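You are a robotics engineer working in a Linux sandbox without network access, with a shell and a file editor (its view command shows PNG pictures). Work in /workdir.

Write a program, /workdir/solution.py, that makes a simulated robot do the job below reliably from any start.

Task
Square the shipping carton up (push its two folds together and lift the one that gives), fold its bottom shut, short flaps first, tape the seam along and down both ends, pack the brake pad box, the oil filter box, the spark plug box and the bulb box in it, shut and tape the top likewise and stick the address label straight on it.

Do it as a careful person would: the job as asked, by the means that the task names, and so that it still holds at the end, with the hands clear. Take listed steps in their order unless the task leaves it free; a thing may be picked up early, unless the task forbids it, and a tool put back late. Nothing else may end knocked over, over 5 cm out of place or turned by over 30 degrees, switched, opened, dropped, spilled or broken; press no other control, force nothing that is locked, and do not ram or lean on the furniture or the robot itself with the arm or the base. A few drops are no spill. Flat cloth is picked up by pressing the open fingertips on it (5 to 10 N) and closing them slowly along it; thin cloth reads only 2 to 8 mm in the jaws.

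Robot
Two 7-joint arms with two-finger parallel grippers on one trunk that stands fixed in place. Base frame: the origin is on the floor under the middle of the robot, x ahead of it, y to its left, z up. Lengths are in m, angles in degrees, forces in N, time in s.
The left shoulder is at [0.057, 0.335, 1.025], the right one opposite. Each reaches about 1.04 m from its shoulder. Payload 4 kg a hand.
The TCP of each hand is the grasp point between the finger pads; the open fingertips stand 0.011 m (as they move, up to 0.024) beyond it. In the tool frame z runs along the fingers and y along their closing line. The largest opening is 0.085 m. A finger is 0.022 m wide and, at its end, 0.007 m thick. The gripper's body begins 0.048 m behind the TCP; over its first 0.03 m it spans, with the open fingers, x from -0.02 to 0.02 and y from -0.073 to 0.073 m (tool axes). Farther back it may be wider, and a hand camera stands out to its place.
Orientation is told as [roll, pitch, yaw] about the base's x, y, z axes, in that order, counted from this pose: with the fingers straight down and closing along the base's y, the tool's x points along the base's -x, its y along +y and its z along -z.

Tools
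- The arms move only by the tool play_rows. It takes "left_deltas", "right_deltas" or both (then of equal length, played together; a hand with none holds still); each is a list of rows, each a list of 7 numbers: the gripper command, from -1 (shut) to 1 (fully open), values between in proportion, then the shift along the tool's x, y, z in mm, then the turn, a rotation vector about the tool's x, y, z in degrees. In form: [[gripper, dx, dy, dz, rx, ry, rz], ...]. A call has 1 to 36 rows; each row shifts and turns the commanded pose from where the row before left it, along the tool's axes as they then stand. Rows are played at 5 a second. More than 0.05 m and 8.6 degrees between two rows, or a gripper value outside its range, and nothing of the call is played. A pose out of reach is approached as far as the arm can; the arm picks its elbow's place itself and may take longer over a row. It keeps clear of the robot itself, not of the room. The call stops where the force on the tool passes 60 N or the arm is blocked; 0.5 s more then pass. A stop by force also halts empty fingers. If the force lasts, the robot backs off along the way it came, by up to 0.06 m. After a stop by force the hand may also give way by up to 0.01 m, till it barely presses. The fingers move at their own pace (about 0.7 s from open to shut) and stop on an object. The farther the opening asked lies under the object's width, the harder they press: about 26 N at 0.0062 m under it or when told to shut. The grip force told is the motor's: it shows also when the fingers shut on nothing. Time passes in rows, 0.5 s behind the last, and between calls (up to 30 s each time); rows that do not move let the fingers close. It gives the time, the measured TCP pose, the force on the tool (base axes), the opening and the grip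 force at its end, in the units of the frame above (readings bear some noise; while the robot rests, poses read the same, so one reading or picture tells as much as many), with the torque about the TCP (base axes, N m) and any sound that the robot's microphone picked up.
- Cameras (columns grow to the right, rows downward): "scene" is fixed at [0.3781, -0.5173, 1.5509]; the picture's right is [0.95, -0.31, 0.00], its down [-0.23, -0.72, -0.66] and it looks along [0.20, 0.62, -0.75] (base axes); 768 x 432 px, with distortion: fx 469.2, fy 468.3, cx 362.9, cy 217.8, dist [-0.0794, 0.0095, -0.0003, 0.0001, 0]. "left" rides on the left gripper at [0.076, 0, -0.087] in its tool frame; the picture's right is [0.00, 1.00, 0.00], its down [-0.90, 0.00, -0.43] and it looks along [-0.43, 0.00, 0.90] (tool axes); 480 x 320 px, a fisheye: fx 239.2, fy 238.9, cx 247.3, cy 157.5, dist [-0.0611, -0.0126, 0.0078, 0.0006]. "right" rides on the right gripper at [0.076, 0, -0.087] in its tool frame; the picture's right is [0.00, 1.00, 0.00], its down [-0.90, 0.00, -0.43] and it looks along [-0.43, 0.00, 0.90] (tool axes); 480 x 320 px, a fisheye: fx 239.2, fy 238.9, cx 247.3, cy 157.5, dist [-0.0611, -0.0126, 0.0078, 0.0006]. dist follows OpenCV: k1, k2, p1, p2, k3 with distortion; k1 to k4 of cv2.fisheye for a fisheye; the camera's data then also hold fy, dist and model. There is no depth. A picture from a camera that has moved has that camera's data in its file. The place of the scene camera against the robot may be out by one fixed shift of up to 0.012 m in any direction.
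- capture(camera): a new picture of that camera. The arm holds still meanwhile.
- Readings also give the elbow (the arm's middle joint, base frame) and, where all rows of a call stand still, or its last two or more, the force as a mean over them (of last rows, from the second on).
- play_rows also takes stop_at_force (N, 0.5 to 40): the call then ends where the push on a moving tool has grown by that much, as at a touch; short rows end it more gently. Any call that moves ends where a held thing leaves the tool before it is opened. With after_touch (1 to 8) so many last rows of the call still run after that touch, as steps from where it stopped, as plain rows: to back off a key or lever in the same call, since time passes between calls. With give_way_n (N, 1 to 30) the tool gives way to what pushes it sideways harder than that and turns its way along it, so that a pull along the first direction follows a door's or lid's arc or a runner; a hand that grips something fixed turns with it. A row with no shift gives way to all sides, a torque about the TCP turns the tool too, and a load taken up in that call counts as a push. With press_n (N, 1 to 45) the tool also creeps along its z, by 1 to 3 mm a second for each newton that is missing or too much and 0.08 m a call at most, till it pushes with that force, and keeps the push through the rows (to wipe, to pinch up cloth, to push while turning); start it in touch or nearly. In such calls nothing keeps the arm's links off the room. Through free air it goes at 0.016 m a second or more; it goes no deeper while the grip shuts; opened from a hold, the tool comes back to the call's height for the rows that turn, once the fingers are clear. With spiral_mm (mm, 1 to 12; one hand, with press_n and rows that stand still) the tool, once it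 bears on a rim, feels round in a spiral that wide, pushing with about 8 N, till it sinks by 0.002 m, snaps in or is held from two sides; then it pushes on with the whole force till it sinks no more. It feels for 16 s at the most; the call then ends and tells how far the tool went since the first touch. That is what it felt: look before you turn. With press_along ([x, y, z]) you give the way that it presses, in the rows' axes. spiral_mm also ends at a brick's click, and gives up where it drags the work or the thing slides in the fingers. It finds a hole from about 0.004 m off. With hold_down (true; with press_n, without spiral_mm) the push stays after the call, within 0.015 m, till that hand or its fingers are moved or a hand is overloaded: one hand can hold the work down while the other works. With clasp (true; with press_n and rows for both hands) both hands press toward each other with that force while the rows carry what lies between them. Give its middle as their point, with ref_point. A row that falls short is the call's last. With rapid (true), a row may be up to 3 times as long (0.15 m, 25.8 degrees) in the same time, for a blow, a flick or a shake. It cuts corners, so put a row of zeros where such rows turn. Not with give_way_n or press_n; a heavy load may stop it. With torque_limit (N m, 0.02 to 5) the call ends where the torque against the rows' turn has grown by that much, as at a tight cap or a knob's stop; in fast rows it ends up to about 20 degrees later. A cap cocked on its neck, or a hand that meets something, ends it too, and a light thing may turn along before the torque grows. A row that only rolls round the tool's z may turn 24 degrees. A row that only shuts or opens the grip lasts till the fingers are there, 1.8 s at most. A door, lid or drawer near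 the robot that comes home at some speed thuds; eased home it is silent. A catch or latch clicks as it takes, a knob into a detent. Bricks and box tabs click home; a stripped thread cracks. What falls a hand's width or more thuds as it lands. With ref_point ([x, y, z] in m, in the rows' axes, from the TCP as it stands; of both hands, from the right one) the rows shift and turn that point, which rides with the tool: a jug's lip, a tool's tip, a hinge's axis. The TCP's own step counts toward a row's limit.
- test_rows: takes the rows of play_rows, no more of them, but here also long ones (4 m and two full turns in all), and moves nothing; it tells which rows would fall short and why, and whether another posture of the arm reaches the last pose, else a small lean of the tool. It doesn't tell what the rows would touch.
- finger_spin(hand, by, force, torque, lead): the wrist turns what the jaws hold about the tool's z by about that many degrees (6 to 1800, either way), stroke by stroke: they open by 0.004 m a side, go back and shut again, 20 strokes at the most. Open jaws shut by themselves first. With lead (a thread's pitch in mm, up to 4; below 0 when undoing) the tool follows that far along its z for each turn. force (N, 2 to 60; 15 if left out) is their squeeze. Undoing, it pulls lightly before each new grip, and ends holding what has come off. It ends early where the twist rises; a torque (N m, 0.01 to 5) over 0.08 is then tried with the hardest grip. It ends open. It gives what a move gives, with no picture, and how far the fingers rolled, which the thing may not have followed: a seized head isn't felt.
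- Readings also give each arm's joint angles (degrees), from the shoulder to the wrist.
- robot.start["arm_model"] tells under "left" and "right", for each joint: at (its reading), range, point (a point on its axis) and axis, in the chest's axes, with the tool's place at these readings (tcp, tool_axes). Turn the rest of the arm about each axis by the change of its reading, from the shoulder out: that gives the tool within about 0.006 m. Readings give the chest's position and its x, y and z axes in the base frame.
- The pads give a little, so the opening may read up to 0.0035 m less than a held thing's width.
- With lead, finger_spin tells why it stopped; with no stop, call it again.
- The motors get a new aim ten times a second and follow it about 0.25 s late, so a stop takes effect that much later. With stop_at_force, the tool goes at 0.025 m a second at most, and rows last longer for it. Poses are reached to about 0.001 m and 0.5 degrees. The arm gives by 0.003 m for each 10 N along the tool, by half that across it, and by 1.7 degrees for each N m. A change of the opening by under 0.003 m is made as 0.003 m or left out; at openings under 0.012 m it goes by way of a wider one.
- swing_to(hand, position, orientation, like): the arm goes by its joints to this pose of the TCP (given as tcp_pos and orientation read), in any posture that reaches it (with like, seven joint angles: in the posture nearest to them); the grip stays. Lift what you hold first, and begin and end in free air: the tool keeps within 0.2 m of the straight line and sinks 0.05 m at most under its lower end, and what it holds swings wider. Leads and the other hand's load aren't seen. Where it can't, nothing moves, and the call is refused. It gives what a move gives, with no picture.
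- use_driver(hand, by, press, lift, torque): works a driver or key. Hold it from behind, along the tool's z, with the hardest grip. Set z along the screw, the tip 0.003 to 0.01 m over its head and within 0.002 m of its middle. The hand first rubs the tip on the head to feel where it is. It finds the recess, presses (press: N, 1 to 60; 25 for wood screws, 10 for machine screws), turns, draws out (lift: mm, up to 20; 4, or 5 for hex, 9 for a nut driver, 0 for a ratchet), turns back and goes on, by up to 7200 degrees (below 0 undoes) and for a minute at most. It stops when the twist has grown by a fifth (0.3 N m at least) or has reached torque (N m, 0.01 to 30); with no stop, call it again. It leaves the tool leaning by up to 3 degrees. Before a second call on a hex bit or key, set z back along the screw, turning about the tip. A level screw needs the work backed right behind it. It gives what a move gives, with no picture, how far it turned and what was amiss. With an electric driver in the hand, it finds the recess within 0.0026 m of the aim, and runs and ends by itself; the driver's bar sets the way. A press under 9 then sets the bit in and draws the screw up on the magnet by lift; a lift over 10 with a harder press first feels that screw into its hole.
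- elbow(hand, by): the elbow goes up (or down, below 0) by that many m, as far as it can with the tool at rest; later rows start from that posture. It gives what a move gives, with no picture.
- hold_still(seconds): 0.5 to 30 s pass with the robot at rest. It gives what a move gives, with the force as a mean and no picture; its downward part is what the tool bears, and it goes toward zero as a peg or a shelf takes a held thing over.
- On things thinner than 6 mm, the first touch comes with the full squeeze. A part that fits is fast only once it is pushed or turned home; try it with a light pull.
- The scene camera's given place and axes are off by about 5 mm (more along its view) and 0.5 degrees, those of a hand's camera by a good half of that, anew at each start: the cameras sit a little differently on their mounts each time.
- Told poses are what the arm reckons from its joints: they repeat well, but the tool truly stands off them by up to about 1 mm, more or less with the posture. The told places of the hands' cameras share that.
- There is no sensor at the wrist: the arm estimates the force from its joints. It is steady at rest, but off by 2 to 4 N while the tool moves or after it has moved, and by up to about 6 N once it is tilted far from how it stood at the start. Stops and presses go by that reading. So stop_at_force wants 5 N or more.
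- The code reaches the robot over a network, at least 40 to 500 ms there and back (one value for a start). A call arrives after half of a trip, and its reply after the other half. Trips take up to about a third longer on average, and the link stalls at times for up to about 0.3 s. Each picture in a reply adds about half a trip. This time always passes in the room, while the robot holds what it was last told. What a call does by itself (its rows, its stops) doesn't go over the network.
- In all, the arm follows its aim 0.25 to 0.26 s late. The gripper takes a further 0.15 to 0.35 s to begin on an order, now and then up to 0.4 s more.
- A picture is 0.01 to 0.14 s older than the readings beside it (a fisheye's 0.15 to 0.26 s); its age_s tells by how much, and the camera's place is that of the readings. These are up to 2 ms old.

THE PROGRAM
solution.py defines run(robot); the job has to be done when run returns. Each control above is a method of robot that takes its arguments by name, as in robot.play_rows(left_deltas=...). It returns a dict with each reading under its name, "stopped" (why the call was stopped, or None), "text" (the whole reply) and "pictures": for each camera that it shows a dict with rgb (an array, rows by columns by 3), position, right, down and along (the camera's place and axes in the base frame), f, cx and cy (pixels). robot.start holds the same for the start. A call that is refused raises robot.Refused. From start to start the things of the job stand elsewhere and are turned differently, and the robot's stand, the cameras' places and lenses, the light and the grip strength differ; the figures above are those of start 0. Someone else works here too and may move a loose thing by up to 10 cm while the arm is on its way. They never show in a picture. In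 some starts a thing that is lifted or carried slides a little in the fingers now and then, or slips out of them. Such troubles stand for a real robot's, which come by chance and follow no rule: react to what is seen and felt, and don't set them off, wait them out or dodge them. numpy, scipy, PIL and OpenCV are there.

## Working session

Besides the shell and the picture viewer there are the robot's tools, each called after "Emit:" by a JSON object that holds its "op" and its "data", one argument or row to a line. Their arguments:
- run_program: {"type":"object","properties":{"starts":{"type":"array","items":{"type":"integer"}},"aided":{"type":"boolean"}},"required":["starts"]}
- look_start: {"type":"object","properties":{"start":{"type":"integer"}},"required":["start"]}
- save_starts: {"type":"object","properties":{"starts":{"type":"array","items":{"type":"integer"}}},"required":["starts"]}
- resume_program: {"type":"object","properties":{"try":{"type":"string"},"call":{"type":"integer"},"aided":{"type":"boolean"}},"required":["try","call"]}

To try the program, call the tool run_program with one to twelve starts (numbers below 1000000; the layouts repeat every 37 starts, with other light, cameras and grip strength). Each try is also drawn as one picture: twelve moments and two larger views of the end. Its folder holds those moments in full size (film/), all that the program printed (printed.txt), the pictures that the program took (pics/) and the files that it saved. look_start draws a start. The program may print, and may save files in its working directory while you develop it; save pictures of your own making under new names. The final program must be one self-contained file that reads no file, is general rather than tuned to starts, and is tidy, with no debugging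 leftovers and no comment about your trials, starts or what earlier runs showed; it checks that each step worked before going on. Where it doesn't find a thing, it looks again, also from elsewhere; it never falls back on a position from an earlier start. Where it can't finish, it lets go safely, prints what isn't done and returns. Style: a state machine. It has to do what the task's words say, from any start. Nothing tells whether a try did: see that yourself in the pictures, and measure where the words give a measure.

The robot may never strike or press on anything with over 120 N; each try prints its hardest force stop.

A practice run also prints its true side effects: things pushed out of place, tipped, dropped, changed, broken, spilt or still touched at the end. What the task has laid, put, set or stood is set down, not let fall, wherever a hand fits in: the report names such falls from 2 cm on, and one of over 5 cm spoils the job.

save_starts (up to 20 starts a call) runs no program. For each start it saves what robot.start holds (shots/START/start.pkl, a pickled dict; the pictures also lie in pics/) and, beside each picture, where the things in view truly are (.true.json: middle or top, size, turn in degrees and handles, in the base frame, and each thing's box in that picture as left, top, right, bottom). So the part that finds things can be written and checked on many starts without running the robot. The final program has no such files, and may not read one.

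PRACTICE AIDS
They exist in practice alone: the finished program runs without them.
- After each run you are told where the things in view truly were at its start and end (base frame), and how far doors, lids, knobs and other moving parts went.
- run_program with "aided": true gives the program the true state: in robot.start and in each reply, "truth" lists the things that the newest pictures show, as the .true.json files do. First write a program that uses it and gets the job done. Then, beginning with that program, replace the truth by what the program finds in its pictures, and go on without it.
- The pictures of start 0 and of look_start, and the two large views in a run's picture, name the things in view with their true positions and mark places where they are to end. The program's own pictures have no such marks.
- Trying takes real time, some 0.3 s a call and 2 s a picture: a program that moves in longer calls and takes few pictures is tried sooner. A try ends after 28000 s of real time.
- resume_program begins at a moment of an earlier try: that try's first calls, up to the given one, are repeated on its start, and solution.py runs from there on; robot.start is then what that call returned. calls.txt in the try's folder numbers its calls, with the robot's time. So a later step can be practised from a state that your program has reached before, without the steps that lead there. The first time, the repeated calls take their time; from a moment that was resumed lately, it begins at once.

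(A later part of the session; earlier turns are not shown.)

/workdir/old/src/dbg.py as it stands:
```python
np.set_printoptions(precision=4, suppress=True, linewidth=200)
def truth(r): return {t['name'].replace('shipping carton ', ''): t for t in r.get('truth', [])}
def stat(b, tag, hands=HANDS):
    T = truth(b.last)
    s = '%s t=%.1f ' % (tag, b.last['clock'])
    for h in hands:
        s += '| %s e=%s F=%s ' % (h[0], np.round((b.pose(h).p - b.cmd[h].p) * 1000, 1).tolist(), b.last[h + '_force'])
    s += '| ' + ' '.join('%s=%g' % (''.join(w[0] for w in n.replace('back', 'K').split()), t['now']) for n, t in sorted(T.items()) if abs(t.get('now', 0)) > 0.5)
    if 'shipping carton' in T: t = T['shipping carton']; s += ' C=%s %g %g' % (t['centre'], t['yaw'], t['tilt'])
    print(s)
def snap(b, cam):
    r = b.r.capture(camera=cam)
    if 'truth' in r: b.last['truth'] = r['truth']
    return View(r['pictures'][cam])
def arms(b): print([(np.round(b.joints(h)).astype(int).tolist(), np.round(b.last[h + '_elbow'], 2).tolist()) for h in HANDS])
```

Emit:
{"op": "run_program", "data": {
  "starts": [17,10],
  "aided": true
}}

```text
start 17: the program crashed; ended at 27 s after 9 calls; force stops 0; side effects: none; picture: runs/054_start17/film.png
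truly, at the start (base frame, m): brake pad box middle [0.486, 0.294, 0.755], turned -82.0 degrees; shipping carton inside top [0.544, 0.125, 0.818], turned -89.0 degrees; oil filter box middle [0.538, 0.4, 0.764], turned -90.0 degrees; spark plug box middle [0.618, 0.328, 0.753], turned -128.0 degrees; bulb box middle [0.618, 0.432, 0.759], turned -69.0 degrees; address label middle [0.765, 0.344, 0.815], turned -69.0 degrees; shipping carton back bottom flap middle [0.504, -0.026, 0.751], turned to 0.0 degrees (shut 90.0, open 0.0); shipping carton right bottom flap middle [0.508, -0.061, 0.744], turned to -0.0 degrees (shut 90.0, open 0.0); shipping carton front bottom flap middle [0.5, 0.124, 0.742], turned to 0.0 degrees (shut 90.0, open 0.0); label feeder middle [0.767, 0.345, 0.777], turned -69.0 degrees; shipping carton left bottom flap middle [0.503, 0.159, 0.748], turned to 0.0 degrees (shut 90.0, open 0.0); shipping carton back wall middle [0.59, -0.024, 0.751], turned to 178.0 degrees (shut 90.0, open 0.0); shipping carton right wall middle [0.591, -0.06, 0.744], turned to 2.0 degrees (shut 90.0, open 0.0); shipping carton left wall middle [0.586, 0.161, 0.748], turned to 2.0 degrees (shut 90.0, open 0.0)
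truly, at the end (base frame, m): brake pad box middle [0.486, 0.294, 0.755], turned -82.0 degrees; shipping carton inside top [0.544, 0.125, 0.818], turned -89.0 degrees; oil filter box middle [0.538, 0.4, 0.764], turned -90.0 degrees; spark plug box middle [0.618, 0.328, 0.753], turned -128.0 degrees; bulb box middle [0.618, 0.432, 0.759], turned -69.0 degrees; address label middle [0.765, 0.344, 0.815], turned -69.0 degrees; red tape gun middle [0.711, -0.257, 0.769], turned 13.0 degrees; shipping carton right wall middle [0.591, -0.06, 0.744], turned to 2.0 degrees (shut 90.0, open 0.0); shipping carton right top flap middle [0.673, -0.058, 0.744], turned to -0.0 degrees (shut 90.0, open 0.0); shipping carton left bottom flap middle [0.503, 0.159, 0.748], turned to 0.0 degrees (shut 90.0, open 0.0); shipping carton right bottom flap middle [0.508, -0.061, 0.744], turned to -0.0 degrees (shut 90.0, open 0.0); shipping carton back wall middle [0.59, -0.024, 0.751], turned to 178.0 degrees (shut 90.0, open 0.0); shipping carton left wall middle [0.586, 0.161, 0.748], turned to 2.0 degrees (shut 90.0, open 0.0); shipping carton back top flap middle [0.676, -0.022, 0.751], turned to 0.0 degrees (shut 90.0, open 0.0); shipping carton front bottom flap middle [0.5, 0.124, 0.742], turned to 0.0 degrees (shut 90.0, open 0.0); shipping carton back bottom flap middle [0.504, -0.026, 0.751], turned to 0.0 degrees (shut 90.0, open 0.0)
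truly, parts that move: shipping carton back bottom flap turns from 90 (shut) to 0 (open) degrees: 0 at the start, 0 to 0 on the way, 0 at the end; shipping carton right bottom flap turns from 90 (shut) to 0 (open) degrees: -0 at the start, -0 to -0 on the way, -0 at the end; shipping carton front bottom flap turns from 90 (shut) to 0 (open) degrees: 0 at the start, 0 to 0 on the way, 0 at the end; shipping carton left bottom flap turns from 90 (shut) to 0 (open) degrees: 0 at the start, 0 to 0 on the way, 0 at the end; shipping carton back wall turns from 90 (shut) to 0 (open) degrees: 178 at the start, 178 to 178 on the way, 178 at the end; shipping carton right wall turns from 90 (shut) to 0 (open) degrees: 2 at the start, 2 to 2 on the way, 2 at the end; shipping carton left wall turns from 90 (shut) to 0 (open) degrees: 2 at the start, 2 to 2 on the way, 2 at the end; shipping carton right top flap turns from 90 (shut) to 0 (open) degrees: -0 at the start, -0 to -0 on the way, -0 at the end
Traceback (most recent call last):
  File "solution.py", line 1556, in run
    job.work(state); note_state(job, 'end')
    ~~~~~~~~^^^^^^^
  File "solution.py", line 1461, in work
    state = state()
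  File "solution.py", line 1563, in lay_out
    try: self.lift_gun()
         ~~~~~~~~~~~~~^^
  File "solution.py", line 1180, in lift_gun
    self.gun, on_face = self.eyes.gun(self.gun)
                        ~~~~~~~~~~~~~^^^^^^^^^^
  File "solution.py", line 1562, in <lambda>
    Eyes.gun = lambda s, near: (g(s, near)[0], True)
                                ~^^^^^^^^^
  File "solution.py", line 1043, in gun
    return self.find('tape gun', near, stations, fit_gun)
           ~~~~~~~~~^^^^^^^^^^^^^^^^^^^^^^^^^^^^^^^^^^^^^
  File "solution.py", line 1509, in find
    return _find(self, what, near, stations, fit2, *a, **k)
  File "solution.py", line 992, in find
    pose, form, match = fit(views, near)
                        ~~~^^^^^^^^^^^^^
  File "solution.py", line 1507, in fit2
    print('   see', self.robot.n, what, P4(r[0]), *[np.round(x, 2) if not isinstance(x, str) else x for x in r[1:]], '| true', self.robot.carton() if what == 'carton' else t and (t['centre'], t['yaw'], t['tilt'], t.get('handles', '')), file=OUT)
                                                    ~~~~~~~~^^^^^^
numpy._core._exceptions._UFuncOutputCastingError: Cannot cast ufunc 'multiply' output from dtype('float64') to dtype('bool') with casting rule 'same_kind'

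start 10: the program crashed; ended at 28 s after 10 calls; force stops 0; side effects: none; picture: runs/054_start10/film.png
truly, at the start (base frame, m): brake pad box middle [0.515, 0.215, 0.755], turned -90.0 degrees; shipping carton inside top [0.572, 0.01, 0.818], turned -90.0 degrees; oil filter box middle [0.52, 0.335, 0.764], turned -102.0 degrees; spark plug box middle [0.605, 0.215, 0.753], turned -90.0 degrees; bulb box middle [0.61, 0.335, 0.759], turned -81.0 degrees; address label middle [0.762, 0.255, 0.815], turned -90.0 degrees; shipping carton back bottom flap middle [0.528, -0.14, 0.751], turned to 0.0 degrees (shut 90.0, open 0.0); shipping carton right bottom flap middle [0.532, -0.175, 0.744], turned to -0.0 degrees (shut 90.0, open 0.0); shipping carton front bottom flap middle [0.528, 0.01, 0.742], turned to 0.0 degrees (shut 90.0, open 0.0); shipping carton back wall middle [0.614, -0.14, 0.751], turned to 178.0 degrees (shut 90.0, open 0.0); shipping carton left bottom flap middle [0.532, 0.045, 0.748], turned to 0.0 degrees (shut 90.0, open 0.0); shipping carton right wall middle [0.614, -0.175, 0.744], turned to 2.0 degrees (shut 90.0, open 0.0); shipping carton left wall middle [0.615, 0.045, 0.748], turned to 2.0 degrees (shut 90.0, open 0.0); shipping carton back top flap middle [0.701, -0.14, 0.751], turned to 0.0 degrees (shut 90.0, open 0.0); shipping carton right top flap middle [0.697, -0.175, 0.744], turned to -0.0 degrees (shut 90.0, open 0.0); shipping carton front top flap middle [0.701, 0.01, 0.742], turned to 0.0 degrees (shut 90.0, open 0.0)
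truly, at the end (base frame, m): brake pad box middle [0.515, 0.215, 0.755], turned -90.0 degrees; shipping carton inside top [0.572, 0.01, 0.818], turned -90.0 degrees; oil filter box middle [0.52, 0.335, 0.764], turned -102.0 degrees; spark plug box middle [0.605, 0.215, 0.753], turned -90.0 degrees; bulb box middle [0.61, 0.335, 0.759], turned -81.0 degrees; address label middle [0.762, 0.255, 0.815], turned -90.0 degrees; red tape gun middle [0.64, -0.395, 0.769], turned 0.0 degrees; shipping carton right bottom flap middle [0.532, -0.175, 0.744], turned to -0.0 degrees (shut 90.0, open 0.0); shipping carton right wall middle [0.614, -0.175, 0.744], turned to 2.0 degrees (shut 90.0, open 0.0); shipping carton left bottom flap middle [0.532, 0.045, 0.748], turned to 0.0 degrees (shut 90.0, open 0.0); shipping carton left wall middle [0.615, 0.045, 0.748], turned to 2.0 degrees (shut 90.0, open 0.0); shipping carton back bottom flap middle [0.528, -0.14, 0.751], turned to 0.0 degrees (shut 90.0, open 0.0); shipping carton back wall middle [0.614, -0.14, 0.751], turned to 178.0 degrees (shut 90.0, open 0.0); shipping carton right top flap middle [0.697, -0.175, 0.744], turned to -0.0 degrees (shut 90.0, open 0.0); shipping carton front bottom flap middle [0.528, 0.01, 0.742], turned to 0.0 degrees (shut 90.0, open 0.0); shipping carton back top flap middle [0.701, -0.14, 0.751], turned to 0.0 degrees (shut 90.0, open 0.0)
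truly, parts that move: shipping carton back bottom flap turns from 90 (shut) to 0 (open) degrees: 0 at the start, 0 to 0 on the way, 0 at the end; shipping carton right bottom flap turns from 90 (shut) to 0 (open) degrees: -0 at the start, -0 to -0 on the way, -0 at the end; shipping carton front bottom flap turns from 90 (shut) to 0 (open) degrees: 0 at the start, 0 to 0 on the way, 0 at the end; shipping carton back wall turns from 90 (shut) to 0 (open) degrees: 178 at the start, 178 to 178 on the way, 178 at the end; shipping carton left bottom flap turns from 90 (shut) to 0 (open) degrees: 0 at the start, 0 to 0 on the way, 0 at the end; shipping carton right wall turns from 90 (shut) to 0 (open) degrees: 2 at the start, 2 to 2 on the way, 2 at the end; shipping carton left wall turns from 90 (shut) to 0 (open) degrees: 2 at the start, 2 to 2 on the way, 2 at the end; shipping carton back top flap turns from 90 (shut) to 0 (open) degrees: 0 at the start, 0 to 0 on the way, 0 at the end
Traceback (most recent call last):
  File "solution.py", line 1556, in run
    job.work(state); note_state(job, 'end')
    ~~~~~~~~^^^^^^^
  File "solution.py", line 1461, in work
    state = state()
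  File "solution.py", line 1563, in lay_out
    try: self.lift_gun()
         ~~~~~~~~~~~~~^^
  File "solution.py", line 1180, in lift_gun
    self.gun, on_face = self.eyes.gun(self.gun)
                        ~~~~~~~~~~~~~^^^^^^^^^^
  File "solution.py", line 1562, in <lambda>
    Eyes.gun = lambda s, near: (g(s, near)[0], True)
                                ~^^^^^^^^^
  File "solution.py", line 1043, in gun
    return self.find('tape gun', near, stations, fit_gun)
           ~~~~~~~~~^^^^^^^^^^^^^^^^^^^^^^^^^^^^^^^^^^^^^
  File "solution.py", line 1509, in find
    return _find(self, what, near, stations, fit2, *a, **k)
  File "solution.py", line 992, in find
    pose, form, match = fit(views, near)
                        ~~~^^^^^^^^^^^^^
  File "solution.py", line 1507, in fit2
    print('   see', self.robot.n, what, P4(r[0]), *[np.round(x, 2) if not isinstance(x, str) else x for x in r[1:]], '| true', self.robot.carton() if what == 'carton' else t and (t['centre'], t['yaw'], t['tilt'], t.get('handles', '')), file=OUT)
                                                    ~~~~~~~~^^^^^^
numpy._core._exceptions._UFuncOutputCastingError: Cannot cast ufunc 'multiply' output from dtype('float64') to dtype('bool') with casting rule 'same_kind'
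```

```bash
cd /workdir; ls; wc -l src/*; cat mk.py; cat x.py; cat src/dbg.py
```

```text
crop.py
d1.txt
d2.txt
dev.py
dry.py
dryeyes.py
ends.py
exp
geo.py
gunlog.py
last.sh
layouts.json
lg.py
mk.py
mk.sh
mont.py
old
pics
runs
shots
solution.py
src
start0
t.py
t2.py
tbox.py
things.py
tl.py
v
x.py
  127 src/arms.py
  166 src/base.py
  212 src/cam.py
   87 src/dbg.py
   98 src/eyes.py
   96 src/fits.py
   42 src/grips.py
  400 src/job.py
  103 src/kin.py
    1 src/model.py
  170 src/paths.py
   55 src/shapes.py
 1557 total
# mk.py [stop=STATE] [from=RUN:CALL] : builds the development solution.py
import sys,json,glob
a=dict(x.split('=') for x in sys.argv[1:])
s=''.join(open('src/%s.py'%f).read() for f in 'base kin arms paths grips cam shapes fits eyes job dbg'.split())
r='None'
if 'from' in a:
    run,call=a['from'].split(':'); L=[l for l in open(glob.glob('runs/%s/**/states.jsonl'%run,recursive=True)[0]) if json.loads(l)['call']==int(call)]
    r='json.loads(%r, object_hook=undump)'%L[-1]
s+='STOP = %r\nRESUME = %s\n'%(a.get('stop'),r)
if 'extra' in a: s+=open(a['extra']).read()
open('solution.py','w').write(s); compile(s,'solution.py','exec')
def lay_out(self):
    g = Eyes.gun
    for k in range(2):
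        Eyes.gun = lambda s, near: (g(s, near)[0], True)
        try: self.lift_gun()
        except Trouble as e: print(e)
        self.eyes.debug()
    g(self.eyes, self.gun)
Job.lay_out = lay_out
# ================= development only
import json, inspect, os
np.set_printoptions(precision=3, suppress=True, linewidth=200)
def P4(p): return [round(float(v), 4) for v in (*p.p, p.yaw)]
class Spy:
    def __init__(s, r): s.r = r; s.start = r.start; s.Refused = r.Refused; s.T = {}; s.n = RESUME['call'] if RESUME else 0; s.last = r.start; s.log = open('log.jsonl', 'w'); s.note('start', {}, r.start)
    def tag(s):
        f = inspect.currentframe(); t = []
        while f:
            if isinstance(f.f_locals.get('self'), (Job, Eyes)) and f.f_code.co_name not in ('both', 'come_down', 'go_up', 'find', 'views', 'view', '<listcomp>'): t.append('%s:%d' % (f.f_code.co_name, f.f_lineno))
            f = f.f_back
        return '/'.join(t[::-1])
    def note(s, name, kw, r):
        if 'truth' in r: s.T = {t['name'].replace('shipping carton ', ''): t for t in r['truth']}
        d = {k: v for k, v in r.items() if k not in ('pictures', 'text', 'arm_model')}
        d['tail'] = [l for l in r.get('text', '').split('\n') if not re.match(r'(left|right)(_| joints allow)|clock|chest', l)]
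        d.update(n=s.n, name=name, tag=s.tag(), kw=kw)
        s.log.write(json.dumps(d, default=lambda a: np.asarray(a).tolist()) + '\n'); s.log.flush()
        if name != 'capture': s.last = r
        if r.get('stopped') or 'out of reach' in r.get('text', ''): print('  !', s.n, d['tag'], ' | '.join(d['tail'])[-150:].replace('; the commanded pose is now the measured one', ''), file=OUT)
    def __getattr__(s, name):
        def call(**kw):
            s.n += 1
            try: r = getattr(s.r, name)(**kw)
            except s.Refused as e: s.n -= 1; s.note('refused', kw, s.last); raise
            s.note(name, kw, r); return r
        return call
    def carton(s):
        T = s.T; out = ' '.join('%s=%g' % (''.join(w[0] for w in n.replace('back', 'K').split()), t['now']) for n, t in sorted(T.items()) if abs(t.get('now', 0)) > 0.5 and n not in ('back wall', 'right wall'))
        if 'left wall' in T and 'right wall' in T:
            a, b = vec(*T['left wall']['centre']), vec(*T['right wall']['centre']); out = '%s %.1f ' % (np.round((a + b) / 2, 4).tolist(), np.degrees(np.arctan2(b[0] - a[0], a[1] - b[1]))) + out
        return out
OUT = open('out.txt', 'w', buffering=1)
_find = Eyes.find
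def find(self, what, near, stations, fit, *a, **k):
    def fit2(views, near):
        r = fit(views, near); t = next((t for n, t in self.robot.T.items() if what in n and 'feeder' not in n), None)
        print('   see', self.robot.n, what, P4(r[0]), *[np.round(x, 2) if not isinstance(x, str) else x for x in r[1:]], '| true', self.robot.carton() if what == 'carton' else t and (t['centre'], t['yaw'], t['tilt'], t.get('handles', '')), file=OUT)
        return r
    return _find(self, what, near, stations, fit2, *a, **k)
Eyes.find = find
def debug(self):
    self.robot.capture(camera='scene'); print('   dbg', self.robot.n, self.robot.carton(), file=OUT)
Eyes.debug = debug
def dump(o):
    if isinstance(o, Pose): return {'Pose': [o.p.tolist(), o.R.tolist(), o.w]}
    if isinstance(o, set): return {'set': list(o)}
    return {'arr': o.tolist()} if isinstance(o, np.ndarray) else o.item()
def undump(d): return Pose(*d['Pose']) if 'Pose' in d else np.array(d['arr']) if 'arr' in d else set(d['set']) if 'set' in d else d
def note_state(job, name):
    r = job.arms.robot
    st = dict(call=r.n, state=name, job={k: v for k, v in vars(job).items() if k not in ('arms', 'eyes')}, eyes=dict(grey=job.eyes.grey, mount=job.eyes.mount),
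              arms=dict(aim=job.arms.aim, holding=job.arms.holding), room=job.arms.kin['left'].elbow_room, model=MODEL)
    open('states.jsonl', 'a').write(json.dumps(st, default=dump) + '\n')
    print('#', name, 'call', r.n, 't', r.last['clock'], file=OUT)
_astray = Patch.astray
def astray(self, faces, play):
    r = _astray(self, faces, play); print('   astray', SPY.n, round(r, 3), file=OUT); return r
Patch.astray = astray
_fgg = fit_gun_grip
def fit_gun_grip(view, hand):
    g, m = _fgg(view, hand); t = SPY.T.get('red tape gun'); out = ''
    if t:
        I = (hand @ g.inv()).inv(); c, h = I @ t['centre'], I @ t['handles'][0]; out = 'roller err x %.0f z %.0f' % (1000 * (c[0] + 0.1395), 1000 * (c[2] + 1.49 * (c[2] - h[2])))
    print('   grip', SPY.n, (1000 * (g.p - GUN_GRIP.p)).round(1), 'droop %.1f' % -np.degrees(rotvec(g.R @ GUN_GRIP.R.T))[1], round(m, 2), out, 'F', SPY.last['right_grasp_force'], file=OUT)
    return g, m
def logged(name):
    f = getattr(Job, name)
    def state(self):
        note_state(self, name)
        if name == STOP and SPY.n > (RESUME or {}).get('call', 0): return None
        try: return f(self)
        except Trouble as e:
            import traceback; print('TROUBLE', SPY.n, e, [(f.name, f.lineno) for f in traceback.extract_tb(e.__traceback__)][1:4], file=OUT); raise
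    state.__name__ = name; setattr(Job, name, state)
for _n in list(vars(Job))[list(vars(Job)).index('survey'):list(vars(Job)).index('recover')]:
    if len(inspect.signature(getattr(Job, _n)).parameters) == 1: logged(_n)
def run(robot):
    global MODEL, SPY
    MODEL = RESUME['model'] if RESUME else {k: robot.start[k] for k in ('arm_model', 'chest position', 'chest axes')}
    spy = SPY = Spy(robot); spy.start = spy.last = {**robot.start, **MODEL}
    job = Job(spy); state = job.survey
    if RESUME:
        if any(np.linalg.norm(job.arms.pose(h).p - RESUME['arms']['aim'][h].p) > 0.006 for h in SIDE): return print('REPLAY DIVERGED')
        for o, k in ((job, 'job'), (job.eyes, 'eyes'), (job.arms, 'arms')): vars(o).update(RESUME[k])
        job.arms.kin['left'].elbow_room = RESUME['room']; state = getattr(job, RESUME['state'])
    job.work(state); note_state(job, 'end')
```

```bash
cd /workdir; cat src/base.py src/kin.py src/arms.py
```

```text
"""Squares up, folds, tapes, packs, shuts and labels a shipping carton with two arms.

The job is a state machine (class Job). Each state looks, acts, checks what it did and names the next state.
Lengths are in metres and angles in degrees.
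"""
import re
from collections import Counter
from contextlib import suppress

import cv2
import numpy as np
from scipy.ndimage import map_coordinates
from scipy.optimize import least_squares
from scipy.spatial.transform import Rotation as Rot

X, Y, Z = np.eye(3)
SIDE = {'left': 1, 'right': -1}
TABLE = 0.740
OPEN = 0.085
MAX_STRAIN = 10

# The carton's frame lies in the middle of its walls: x across the seam, y along it, z up.
BOARD = 0.0035
HALF_WIDTH, HALF_LENGTH = 0.0785, 0.1135
FLAP = 0.076
LONG_HINGE, SHORT_HINGE = 0.0483, 0.0445
LID = 0.050
OPEN_END = LONG_HINGE + FLAP

BOXES = {  # colour and size
    'brake pad box': ('red', (0.090, 0.052, 0.030)),
    'oil filter box': ('yellow', (0.052, 0.052, 0.048)),
    'spark plug box': ('blue', (0.085, 0.026, 0.026)),
    'bulb box': ('green', (0.070, 0.042, 0.038)),
}
ENDS = {'brake pad box': 1, 'bulb box': 1, 'oil filter box': -1, 'spark plug box': -1}  # where each is packed
LABEL = (0.160, 0.072)
FEEDER = (0.118, 0.120, 0.075)
HANDLE, ROLLER = 0.022, 0.012  # the tape gun: its handle's width and its roller's radius


class Trouble(Exception):
    """A step did not go as it should."""


# ---------------------------------------------------------------- geometry

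def vec(*values):
    return np.array(values, float)


def unit(v):
    return np.asarray(v, float) / np.linalg.norm(v)


def sind(angle):
    return np.sin(np.radians(angle))


def cosd(angle):
    return np.cos(np.radians(angle))


def wrap(angle, period=360):
    return (np.asarray(angle) + period / 2) % period - period / 2


def skew(a):
    return np.array([[0, -a[2], a[1]], [a[2], 0, -a[0]], [-a[1], a[0], 0]])


def turn(axis, angle):
    return cv2.Rodrigues(unit(axis) * np.radians(angle))[0]


def rotvec(R):
    return cv2.Rodrigues(R)[0].ravel()


def axes(z, x):
    """The orientation with this z axis and its x axis as near to x as can be."""
    z = unit(z)
    x = unit(x - z * (z @ x))
    return np.column_stack([x, np.cross(z, x), z])


FINGERS_DOWN = axes(-Z, -X)


class Pose:
    """A place and an orientation; for a hand also its opening w (None: as it is)."""

    def __init__(self, p, R=np.eye(3), w=None):
        self.p, self.R, self.w = np.array(p, float), np.array(R, float), w

    def __matmul__(self, other):
        if isinstance(other, Pose):
            return Pose(self.p + self.R @ other.p, self.R @ other.R, other.w)
        return self.p + np.asarray(other, float) @ self.R.T

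    def __add__(self, shift):
        return Pose(self.p + shift, self.R, self.w)

    @property
    def yaw(self):
        return np.degrees(np.arctan2(self.R[1, 0], self.R[0, 0]))

    def inv(self):
        return Pose(-self.R.T @ self.p, self.R.T)

    def back(self, distance):
        return self + -distance * self.R[:, 2]

    def at_height(self, z):
        return Pose([*self.p[:2], z], self.R, self.w)

    def jaws(self, w):
        return Pose(self.p, self.R, w)

    def turned(self, axis, angle):
        return Pose(self.p, turn(axis, angle) @ self.R, self.w)


def level(x, y, z, yaw=0.0):
    return Pose([x, y, z], turn(Z, yaw))


def steps(a, b, shift, angle):
    """How many steps of at most this shift and angle lead from pose a to pose b."""
    turned = np.degrees(np.linalg.norm(rotvec(a.R.T @ b.R)))
    return max(1, int(np.ceil(max(np.linalg.norm(b.p - a.p) / shift, turned / angle) - 1e-6)))


def between(a, b, n):
    """n evenly spaced poses after a, ending at b."""
    whole, w = rotvec(a.R.T @ b.R), a.w if b.w is None else b.w
    return [Pose(a.p + (b.p - a.p) * k / n, a.R @ cv2.Rodrigues(whole * k / n)[0], w) for k in range(1, n + 1)]


# ---------------------------------------------------------------- the hand

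CAMERA = Pose([0.076, 0, -0.087], axes([-0.43, 0, 0.903], Y))


def tip_reach(w):
    """How far the fingertips stand beyond the TCP at opening w."""
    return 0.024 - 0.057 * (1 - np.sqrt(1 - ((w / 2 - 0.006) / 0.057) ** 2))


def tip_at(point, R, w, x=0.0, y=0.0):
    """The hand's pose that puts the spot (x, y) of the fingertips' end plane at the point."""
    return Pose(point - R @ vec(x, y, tip_reach(w)), R, w)


def touching(point, normal, R, w):
    """The hand's pose in which the fingertips just touch, at the point, a face with this outward normal."""
    x, y, _ = -np.clip(R.T @ normal * 20, -1, 1)
    return tip_at(point, R, w, 0.011 * x, (w / 2 + 0.007) * y)


def looking(eye, target, down=-X):
    """The pose of the open hand whose camera looks from the eye at the target."""
    along = np.subtract(target, eye)
    return (Pose(eye, axes(along, np.cross(down, along))) @ CAMERA.inv()).jaws(OPEN)


# ---------------------------------------------------------------- the arms

class Kin:
    """Kinematics of one arm, to foresee the postures that a path leads through."""

    def __init__(self, start, hand):
        model = start['arm_model'][hand]
        origin, chest = np.array(start['chest position']), np.array(start['chest axes'])
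        self.side = SIDE[hand]
        self.elbow_room = 0.33  # a wall stands close on the left
        self.at = np.array(model['at'])
        self.lo, self.hi = np.array(model['range']).T
        self.points = np.array(model['point']) @ chest + origin
        self.axes = np.array([unit(a) for a in model['axis']]) @ chest
        self.tool = Pose(model['tcp'] @ chest + origin, Rot.from_matrix((model['tool_axes'] @ chest).T).as_matrix())
        self.K = np.array([skew(a) for a in self.axes])
        self.K2 = self.K @ self.K

    def fk(self, q):
        """The tool's pose, and a point and the axis of each joint."""
        R, t, points, axes_ = np.eye(3), np.zeros(3), np.empty((7, 3)), np.empty((7, 3))
        d = np.radians(np.asarray(q) - self.at)[:, None, None]
        for i, T in enumerate(np.eye(3) + np.sin(d) * self.K + (1 - np.cos(d)) * self.K2):
            points[i], axes_[i] = R @ self.points[i] + t, R @ self.axes[i]
            R = R @ T
            t = points[i] - R @ self.points[i]
        return Pose(t, R) @ self.tool, points, axes_

    def ik(self, goal, q, fixed=()):
        """The posture nearest to q that reaches the goal, joint limits aside; None if there is none."""
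        q = np.array(q, float)
        for _ in range(40):
            tool, points, axes_ = self.fk(q)
            miss = np.r_[goal.p - tool.p, 0.3 * rotvec(goal.R @ tool.R.T)]
            if np.linalg.norm(miss) < 5e-4:
                return q
            J = np.vstack([np.cross(axes_, tool.p - points).T, 0.3 * axes_.T])
            J[:, list(fixed)] = 0
            dq = np.degrees(J.T @ np.linalg.solve(J @ J.T + 1e-4 * np.eye(6), miss))
            q += dq * min(1, 25 / max(1e-9, abs(dq).max()))
        return None

    def trace(self, q, poses):
        """The postures along the straight legs through the poses; None if the arm can't follow."""
        a, out = self.fk(q)[0], [np.array(q, float)]
        for b in poses:
            for c in between(a, b, steps(a, b, 0.04, 8)):
                out.append(self.ik(c, out[-1]))
                if out[-1] is None:
                    return None
            a = b
        return out

    def strain(self, qs):
        """How awkward the worst of these postures is; from MAX_STRAIN on it is not to be taken."""
        if qs is None:
            return np.inf
        worst = 0
        for q in qs:
            elbow = self.fk(q)[1][3]
            out = self.side * elbow[1]
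            room = np.minimum(q - self.lo, self.hi - q)
            cost = np.sum(np.maximum(0, 12 - room) ** 2) / 10 + (q[2] / 70) ** 2 + (q[4] / 130) ** 4
            cost += max(0, 0.2 - out) * 10 + max(0, 1.05 - elbow[2]) * 60
            cost += (max(0, elbow[1] - self.elbow_room) / 0.019) ** 2
            cost += sum(5 * np.exp(-(bend / 22) ** 2 - (cosd(twist) / 0.4) ** 2)  # singular shoulder or wrist
                        for bend, twist in (q[[1, 2]], q[[5, 4]]))
            worst = max(worst, cost)
        return worst

    def can_follow(self, q, poses):
        """Whether the poses are in reach without the elbow going to the wall."""
        elbows = [self.fk(posture)[1][3, 1] for posture in self.trace(q, poses) or []]
        return bool(elbows) and max(elbows) < max(self.elbow_room + 0.07, elbows[0] + 0.005)

    def postures(self, pose):
        """Postures that reach the pose: the elbow at many places, the wrist either way over."""
        d = pose.p - 0.31 * pose.R[:, 2] - self.points[1]
        seeds = ([-self.side * np.degrees(np.arctan2(d[1], d[0])), 45, 0, 85, a, b, 0]
                 for b in (60, -60) for a in (0, 70, -70))
        middle = next((q for q in (self.ik(pose, s, [2]) for s in seeds) if q is not None), None)
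        found = []
        for sweep in (range(0, 91, 10), range(-10, -91, -10)):
            q = middle
            for j3 in sweep:
                if q is None or (q := self.ik(pose, np.r_[q[:2], j3, q[3:]], [2])) is None:
                    break
                found += [wrap(q), wrap(q * [1, 1, 1, 1, 1, -1, 1] + [0, 0, 0, 0, 180, 0, 180])]
        return [q for q in found if self.strain([q]) < MAX_STRAIN]

    def best_postures(self, path, now):
        """(strain, posture) at the path's start, those first that are near and follow it easily."""
        ranked = []
        def price(strain, q): return strain + abs(q - now).max() / 150
        for q in sorted(self.postures(path[0]), key=lambda q: price(self.strain([q]), q)):
            if len(ranked) > 3 and price(self.strain([q]), q) > price(*ranked[0]):
                break
            strain = self.strain(self.trace(q, path[1:]))
            if strain < MAX_STRAIN:
                ranked = sorted(ranked + [(strain, q)], key=lambda r: price(*r))
        return ranked


class Arms:
    """Moves the two hands along paths of poses."""

    def __init__(self, robot):
        self.robot, self.reply = robot, robot.start
        self.kin = {hand: Kin(robot.start, hand) for hand in SIDE}
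        self.aim = {hand: self.pose(hand) for hand in SIDE}
        self.holding = {}
        self.heard = ''

    def pose(self, hand):
        R = Rot.from_euler('xyz', self.reply[hand + '_orientation'], degrees=True).as_matrix() @ FINGERS_DOWN
        return Pose(self.reply[hand + '_tcp_pos'], R, min(OPEN, self.reply[hand + '_gripper_width']))

    def force(self, hand):
        return vec(*self.reply[hand + '_force'])

    def joints(self, hand):
        return vec(*self.reply[hand + '_joint angles'])

    def take(self, reply):
        """Notes a reply; returns why the call fell short, if it did."""
        self.reply = reply
        self.heard += str(reply.get('heard') or '')
        unreached = re.search('.*out of reach.*', reply['text'])
        why = reply['stopped'] or unreached and unreached[0]
        if why:
            self.aim = {hand: self.pose(hand).jaws(aim.w) for hand, aim in self.aim.items()}
        return why

    def strain(self, hand, path):
        """How awkward the arm gets if it follows the path from where it is."""
        postures = self.kin[hand].trace(self.joints(hand), path)
        return self.kin[hand].strain(postures and postures[1:])

    def move(self, speed=0.2, spin=40, wait=0, touch=None, **paths):
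        """Leads the hands through their poses, in step. With touch, ends at that force and tells if it did."""
        paths = {hand: [path] if isinstance(path, Pose) else path for hand, path in paths.items()}
        for hand, path in paths.items():
            if not self.kin[hand].can_follow(self.joints(hand), path):
                raise Trouble(f'the {hand} arm cannot follow its path')
        rows = {hand: [self.aim[hand]] for hand in paths}
        for i in range(max(map(len, paths.values()))):
            legs = {hand: (rows[hand][-1], path[min(i, len(path) - 1)]) for hand, path in paths.items()}
            n = max(steps(a, b, speed / 5, spin / 5) for a, b in legs.values())
            for hand, (a, b) in legs.items():
                rows[hand] += between(a, b, n)
        return self.play({hand: poses[1:] + poses[-1:] * round(5 * wait) for hand, poses in rows.items()}, touch)

    def play(self, rows, touch):
        """Plays one pose a row, in as many calls as that takes."""
        def delta(a, b):
            step = a.inv() @ b
            return np.r_[np.clip(2 * b.w / OPEN - 1, -1, 1), 1000 * step.p, np.degrees(rotvec(step.R))].tolist()

        while all(rows.values()):
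            call = {hand + '_deltas': [delta(a, b) for a, b in zip([self.aim[hand]] + poses, poses[:36])]
                    for hand, poses in rows.items()}
            reply = self.robot.play_rows(**call, **({'stop_at_force': touch} if touch else {}))
            row = re.search(r'row (\d+)', reply['stopped'] or '')
            done = int(row[1]) if row else 36
            self.aim.update({hand: poses[:done][-1] for hand, poses in rows.items()})
            rows, aim = {hand: poses[done:] for hand, poses in rows.items()}, self.aim
            why = self.take(reply)
            if why and 'left the tool' in why:
                for hand in [hand for hand in self.holding if hand + ' hand' in why]:
                    raise Trouble(f'the {self.holding.pop(hand)} slipped out of the fingers')
                # Both fingers had merely been pressing on something.
                rows = rows if all(rows.values()) else {hand: [aim[hand]] for hand in rows}
                count = max(map(len, rows.values()))
                rows = {hand: between(self.aim[hand], aim[hand], 3) + rows.get(hand, [aim[hand]] * count)
                        for hand in SIDE}
            elif why and touch and reply['stopped']:
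                return True
            elif why:
                raise Trouble(why)
        return False

    def swing(self, hand, posture, splits=2):
        """Takes the arm to a posture by its joints, in stages if it must."""
        pose = self.kin[hand].fk(posture)[0]
        angles = Rot.from_matrix(pose.R @ FINGERS_DOWN.T).as_euler('xyz', degrees=True)
        try:
            reply = self.robot.swing_to(hand=hand, position=pose.p.tolist(), orientation=angles.tolist(),
                                        like=posture.tolist())
        except self.robot.Refused:
            halfway = (posture + self.joints(hand)) / 2
            return splits > 0 and self.swing(hand, halfway, splits - 1) and self.swing(hand, posture, splits - 1)
        self.aim[hand] = pose.jaws(self.aim[hand].w)
        if why := self.take(reply):
            raise Trouble(why)
        return True

    def reach(self, wait=0, **paths):
        """Brings the hands through free air to the start of their paths, in postures fit for the rest."""
        paths = {hand: [path] if isinstance(path, Pose) else path for hand, path in paths.items()}
        for hand, path in paths.items():
            self.ease(hand, path, 2.5)
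        self.move(wait=wait, **{hand: path[0] for hand, path in paths.items()})
        for hand, path in paths.items():
            self.ease(hand, path, 5)

    def ease(self, hand, path, bearable):
        """Swings the arm to the path's start if it follows the path with less strain from another posture."""
        direct = self.strain(hand, path)
        if direct > bearable:
            ranked = self.kin[hand].best_postures(path, self.joints(hand))
            swung = any(self.swing(hand, posture) for strain, posture in ranked if strain + 1.5 < direct)
            if not swung and direct > MAX_STRAIN:
                raise Trouble(f"the work is out of the {hand} arm's reach")

    def grasp(self, hand, name, w, width):
        """Closes the fingers to the opening w and makes sure that they hold something of this width."""
        self.move(wait=0.8, **{hand: self.aim[hand].jaws(w)})
        if abs(self.pose(hand).w - width) > 0.005 or self.reply[hand + '_grasp_force'] < 4:
            self.move(wait=0.4, **{hand: self.aim[hand].jaws(self.pose(hand).w + 0.012)})
            raise Trouble(f'the fingers missed the {name}')
        self.holding[hand] = name

    def release(self, hand, w):
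        del self.holding[hand]
        self.move(wait=0.4, **{hand: self.aim[hand].jaws(w)})

    def pause(self, seconds):
        self.take(self.robot.hold_still(seconds=seconds))
```

```bash
cd /workdir; cat src/paths.py src/grips.py
```

```text
# ---------------------------------------------------------------- the hands' poses for each step

def leaning(x, y, camera=X):
    """Fingers that point down, tipped by these angles toward x and y."""
    return axes([sind(x) / cosd(x), sind(y) / cosd(y), -1], camera)


def surveying(side, middle, turned):
    """A hand high over its half of the table, the camera upright or turned a quarter."""
    eye = vec(middle[0] + 0.1 - turned * (middle[0] - 0.42), middle[1] + 0.27 * side, TABLE + 0.41)
    return looking(eye, middle + (vec(-0.02, 0.14 * side, 0) if turned else vec(0.03, 0.2 * side, 0)),
                   -side * Y if turned else -X)


def viewing(side, middle):
    """A hand that looks down from its own side at the carton, whose middle is given."""
    half_height = middle[2] - TABLE
    return looking(middle + vec(-0.02, 0.2 * side, max(half_height + 0.25, 0.36)), middle - 0.03 * X)


def facing_end(side):
    """A hand that looks at an end wall."""
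    return looking(vec(0, side * (HALF_LENGTH + 0.14), 0.15), vec(0, side * HALF_LENGTH, 0))


def on_flat(side, z):
    """Fingertips over one half of the flat carton."""
    return tip_at(vec(0, 0.115 * side, z), leaning(0, -6 * side), 0.05)


def fold_places(shear):
    """Where the left and the right fold are to be, in the flat carton's frame, once it is open by this angle."""
    left = vec(0, np.interp(shear, [10, 60], [0.185, 0.095]), BOARD)
    return left, left + vec(0, -0.22 - 0.15 * cosd(shear), 0.15 * sind(shear))


def on_fold(side, shear, gap=0.0):
    """A hand that pushes its fold toward the other one, along the carton's diagonal."""
    left, right = fold_places(shear)
    bite = np.interp(shear, [2, 6, 15, 40, 80], [0.008, 0.014, 0.013, 0.007, 0.002]) - gap
    push = bite * unit(left - right) - BOARD * sind(shear) * Y
    if side > 0:
        lean = np.interp(shear, [40, 90], [5, 33])
        return tip_at(vec(0, (left - push)[1], 0.0016 + 0.022 * sind(lean)), leaning(0, -lean, Y), 0.05, x=-0.011)
    return tip_at(right + push - np.interp(shear, [50, 85], [0, 0.005]) * Z, leaning(0, 20), 0.03, y=0.015)


def on_roof(shear, dip, w=0.06):
    """The right hand on the upper wall of the opened carton."""
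    return tip_at(fold_places(shear)[1] + vec(0, 0.026, BOARD - dip), leaning(0, 20), w, y=-w / 2)


def middle_height(roll):
    """The height of the carton's middle as it rolls on the table: 0 is upright, 90 lying, 180 bottom up."""
    return TABLE + HALF_WIDTH * abs(sind(roll)) + max(LID * cosd(roll), -OPEN_END * cosd(roll))


def clasping(side, camera, tilt, gap):
    """A nearly level hand on an end wall, its camera turned from straight up, its wrist tilted toward the camera."""
    up = turn(Y, camera) @ Z
    R = axes(-side * cosd(tilt) * Y - sind(tilt) * up, up)
    return touching(side * (HALF_LENGTH + gap) * Y, side * Y, R, 0.05)


def steering(carton, side, gap):
    """A hand that comes slanting down on an end wall, from its own side however the carton is turned."""
    out = side * carton.R[:, 1]
    return touching(carton.p + (HALF_LENGTH + gap) * out + 0.012 * Z, out, leaning(10, -45 * side, -out), 0.05)


def on_flap(out, angle, radius, R, dip=0.004, aside=0.0, w=0.002):
    """Fingertips on the upper flap of the wall that faces out, so far from its hinge and aside from its middle."""
    hinge = out * (vec(HALF_WIDTH, HALF_LENGTH, 0) - BOARD) + (LONG_HINGE if out[0] else SHORT_HINGE) * Z
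    rise, normal = cosd(angle) * Z - sind(angle) * out, sind(angle) * Z + cosd(angle) * out
    return touching(hinge + radius * rise + (BOARD - dip) * normal + aside * (Y if out[0] else X), normal, R, w)


def on_short_flap(side, angle, dip=0.004):
    """The right hand ends near its hinge and leaning away, which leaves the middle to the left hand."""
    radius, lean = (np.interp(angle, [40, 100], ends) for ends in
                    (([0.055, 0.055], [25, 15]) if side > 0 else ([0.055, 0.03], [25, 50])))
    return on_flap(side * Y, angle, radius, leaning(12, -side * lean), dip, -0.025)


def on_both_short_flaps(w):
    """The left hand, its outer finger staying on the left flap while the inner one opens onto the right flap."""
    return tip_at(vec(-0.025, 0.042, SHORT_HINGE - 0.018), leaning(12, -13), w, y=-w / 2)


def on_long_flap(side, angle, dip=0.004):
    """The left hand takes the near long flap, the right hand the far one."""
    radius = np.interp(angle, [0, 35], [0.066, 0.047])
    return on_flap(-side * X, angle, radius, leaning(16, -32 * side), dip, -0.025 if side > 0 else -0.07)


def astride_seam(z, w):
    """The left hand with a finger on each long flap, at the end that the tape reaches last."""
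    return tip_at(vec(0, 0.085, LID + z), leaning(0, -25, -Y), w, x=-0.011)


def beside_seam(z):
    """The left hand on the far long flap, out of the tape gun's way."""
    return touching(vec(0.066, 0.06, LID + z), Z, leaning(-24, -19), 0.002)


def behind_gun(z):
    """The left hand in the middle of the lid, where the carton cannot spin round it."""
    return touching(vec(0.02, -0.005, LID + z), Z, leaning(-19, -22), 0.002)


GUN_GRIP = Pose([-0.185, 0.0335, 0], leaning(30, 0), 0)
GUN_HEIGHT = TABLE + 0.029
GUN_PARTS = [(Pose([-0.147, 0.0335, 0]), (0.294, 0.022, 0.03)),
             *((level(-0.103, 0.0605, 0, yaw), (0.104, 0.04, 0.058)) for yaw in (0, 45, 90, 135))]


def by_tail(slope, roll):
    """The right hand on the end of the handle, the gun sloping down to its roller; roll turns the hand on itself."""
    return Pose([-0.272 * cosd(slope), GUN_GRIP.p[1], 0.272 * sind(slope)], leaning(40, 0) @ turn(Z, roll))


def by_roller(grip):
    """The usual grip, shifted so that it has the roller where this grip has it."""
    return Pose(GUN_GRIP.R @ grip.R.T @ grip.p, GUN_GRIP.R, 0)


def gun_at(y, z, lean):
    """The gun with its roller in the seam's plane, so far over the lid, and its handle leaning ahead."""
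    return Pose([0, y, LID + z], turn(X, -lean) @ axes(-X, -Z))


def gun_on(y, z, lean, normal):
    """The gun with its roller pressed on a face. Arm and wrist give way, so it is led deeper by as much."""
    gun = gun_at(y, z, lean) + ROLLER * normal
    lever, force = gun.R @ GUN_GRIP.p, -TAPE_FORCE * normal
    return gun + 0.0005 * force + 0.044 * np.cross(np.cross(lever, force), lever)


# The gun's way round the carton, as (y, z, lean).
TAPE_FORCE = 8
TAPE_APPROACH = [(-0.17, 0.08, -10), (-0.14, -0.06, -30)]
FIRST_END = [(-HALF_LENGTH, -0.062, -30), (-HALF_LENGTH, -0.03, -28), (-HALF_LENGTH, -0.005, -25)]
FIRST_CORNER = [(-0.112, 0.013, -20), (-0.101, 0.014, -12)]
SEAM_START = [(-0.097, 0, -10), (-0.05, 0, 5)]
SEAM_REST = [(-0.05, 0, 5), (0.01, 0, 18), (0.06, 0, 33), (0.108, 0, 50)]
LAST_CORNER = [(0.124, 0.008, 54), (0.128, -0.006, 54)]
LAST_END = [(HALF_LENGTH, -0.011, 54), (HALF_LENGTH, -0.03, 54), (HALF_LENGTH, -0.062, 54)]
TAPE_CUT = [(0.14, -0.062, 50), (0.21, -0.045, 30), (0.17, 0.065, 45)]
TAPE_RETURN = [(0.11, 0.068, 50), (0.03, 0.068, 30), (-0.05, 0.068, 5), (-0.13, 0.068, -8)]
TAPE_WAY = TAPE_APPROACH + FIRST_END + SEAM_START + SEAM_REST + LAST_END + TAPE_CUT + TAPE_RETURN

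PINCH_DEPTH = 0.013


def pinching(pitch, w, depth=PINCH_DEPTH):
    """The left hand on the label's end; the frame lies at that end, x along the label."""
    return tip_at(depth * X, turn(Y, pitch) @ axes(X, -Y), w)


def laying_label(angle, w=0.0):
    """The held end of the label comes down on an arc round the place of its free end."""
    end = vec(HALF_WIDTH / 2, 0.145 * cosd(angle) - LABEL[0] / 2, LID + 0.002 + 0.145 * sind(angle))
    return Pose(end, turn(Z, -90)) @ pinching(np.interp(angle, [4, 45], [25, 12]), w, 0)


def dabbing(y, z):
    """The right hand's fingertips over the label."""
    return touching(vec(HALF_WIDTH / 2, y, LID + z), Z, leaning(0, 25, Y), 0.035)


def hand_points(w):
    """Points on the outside of the fingers, their links and the camera."""
    tip = tip_reach(w)
    profile = [(w / 2, tip), (w / 2 + 0.007, tip), (w / 2 + 0.009, tip - 0.03), (w / 2 + 0.031, tip - 0.048),
               (0.06 + 0.15 * w, -0.085)]
    finger = np.concatenate([np.linspace(a, b, 6) for a, b in zip(profile, profile[1:])])
    return np.array([(x, side * y, z) for y, z in finger for side in (1, -1) for x in (-0.011, 0, 0.011)]
                    + [(x, y, -0.083) for x in (-0.053, 0.063, 0.097) for y in (-0.015, 0.015)])


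def clearance(points, blocks):
    """The least distance of the points from blocks, given as (pose, size); below 0 inside."""
    gaps = [abs(pose.inv() @ points) - np.divide(size, 2) for pose, size in blocks]
    return min((np.linalg.norm(np.maximum(gap, 0), axis=-1) + np.minimum(gap.max(-1), 0)).min() for gap in gaps)


def rightmost(blocks):
    return min((pose @ cuboid(size))[..., 1].min() for pose, size in blocks)


def box_grips(pose, size, blocks):
    """Ways to take a box across its width, best first.

    Each is (merit, the hand's pose, the hand's pose in the frame of the box's foot once it is held).
    """
    length, width, height = size
    depth = min(height - 0.004, 0.028)
    ways = []
    for yaw in range(0, 360, 90 if length - width < 0.002 else 180):
        box = pose.turned(Z, yaw)
        for offset in np.linspace(-1, 1, 5) * (length / 2 - 0.022):
            held = tip_at(vec(offset, 0, height - depth), axes(-Z, X), width - 0.0035)
            for roll in (0, 14, -14, 28, -28):
                w = min(OPEN, width * cosd(roll) + height * abs(sind(roll)) + 0.01)
                rise = (w / 2 + 0.007) * abs(sind(roll)) - height / 2 * (1 - cosd(roll))
                hand = box @ Pose(rise * Z, turn(X, roll)) @ (held + -height / 2 * Z).jaws(w)
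                room = min(clearance(hand.back(d) @ hand_points(w), blocks) for d in np.arange(0, 0.09, 0.01))
                cost = abs(offset) / 8 + rise / 2 + 0.004 * (wrap(box.yaw + 20) / 120) ** 4
                ways.append((min(room, 0.012) - cost, hand, held))
    return sorted(ways, key=lambda way: -way[0])
```

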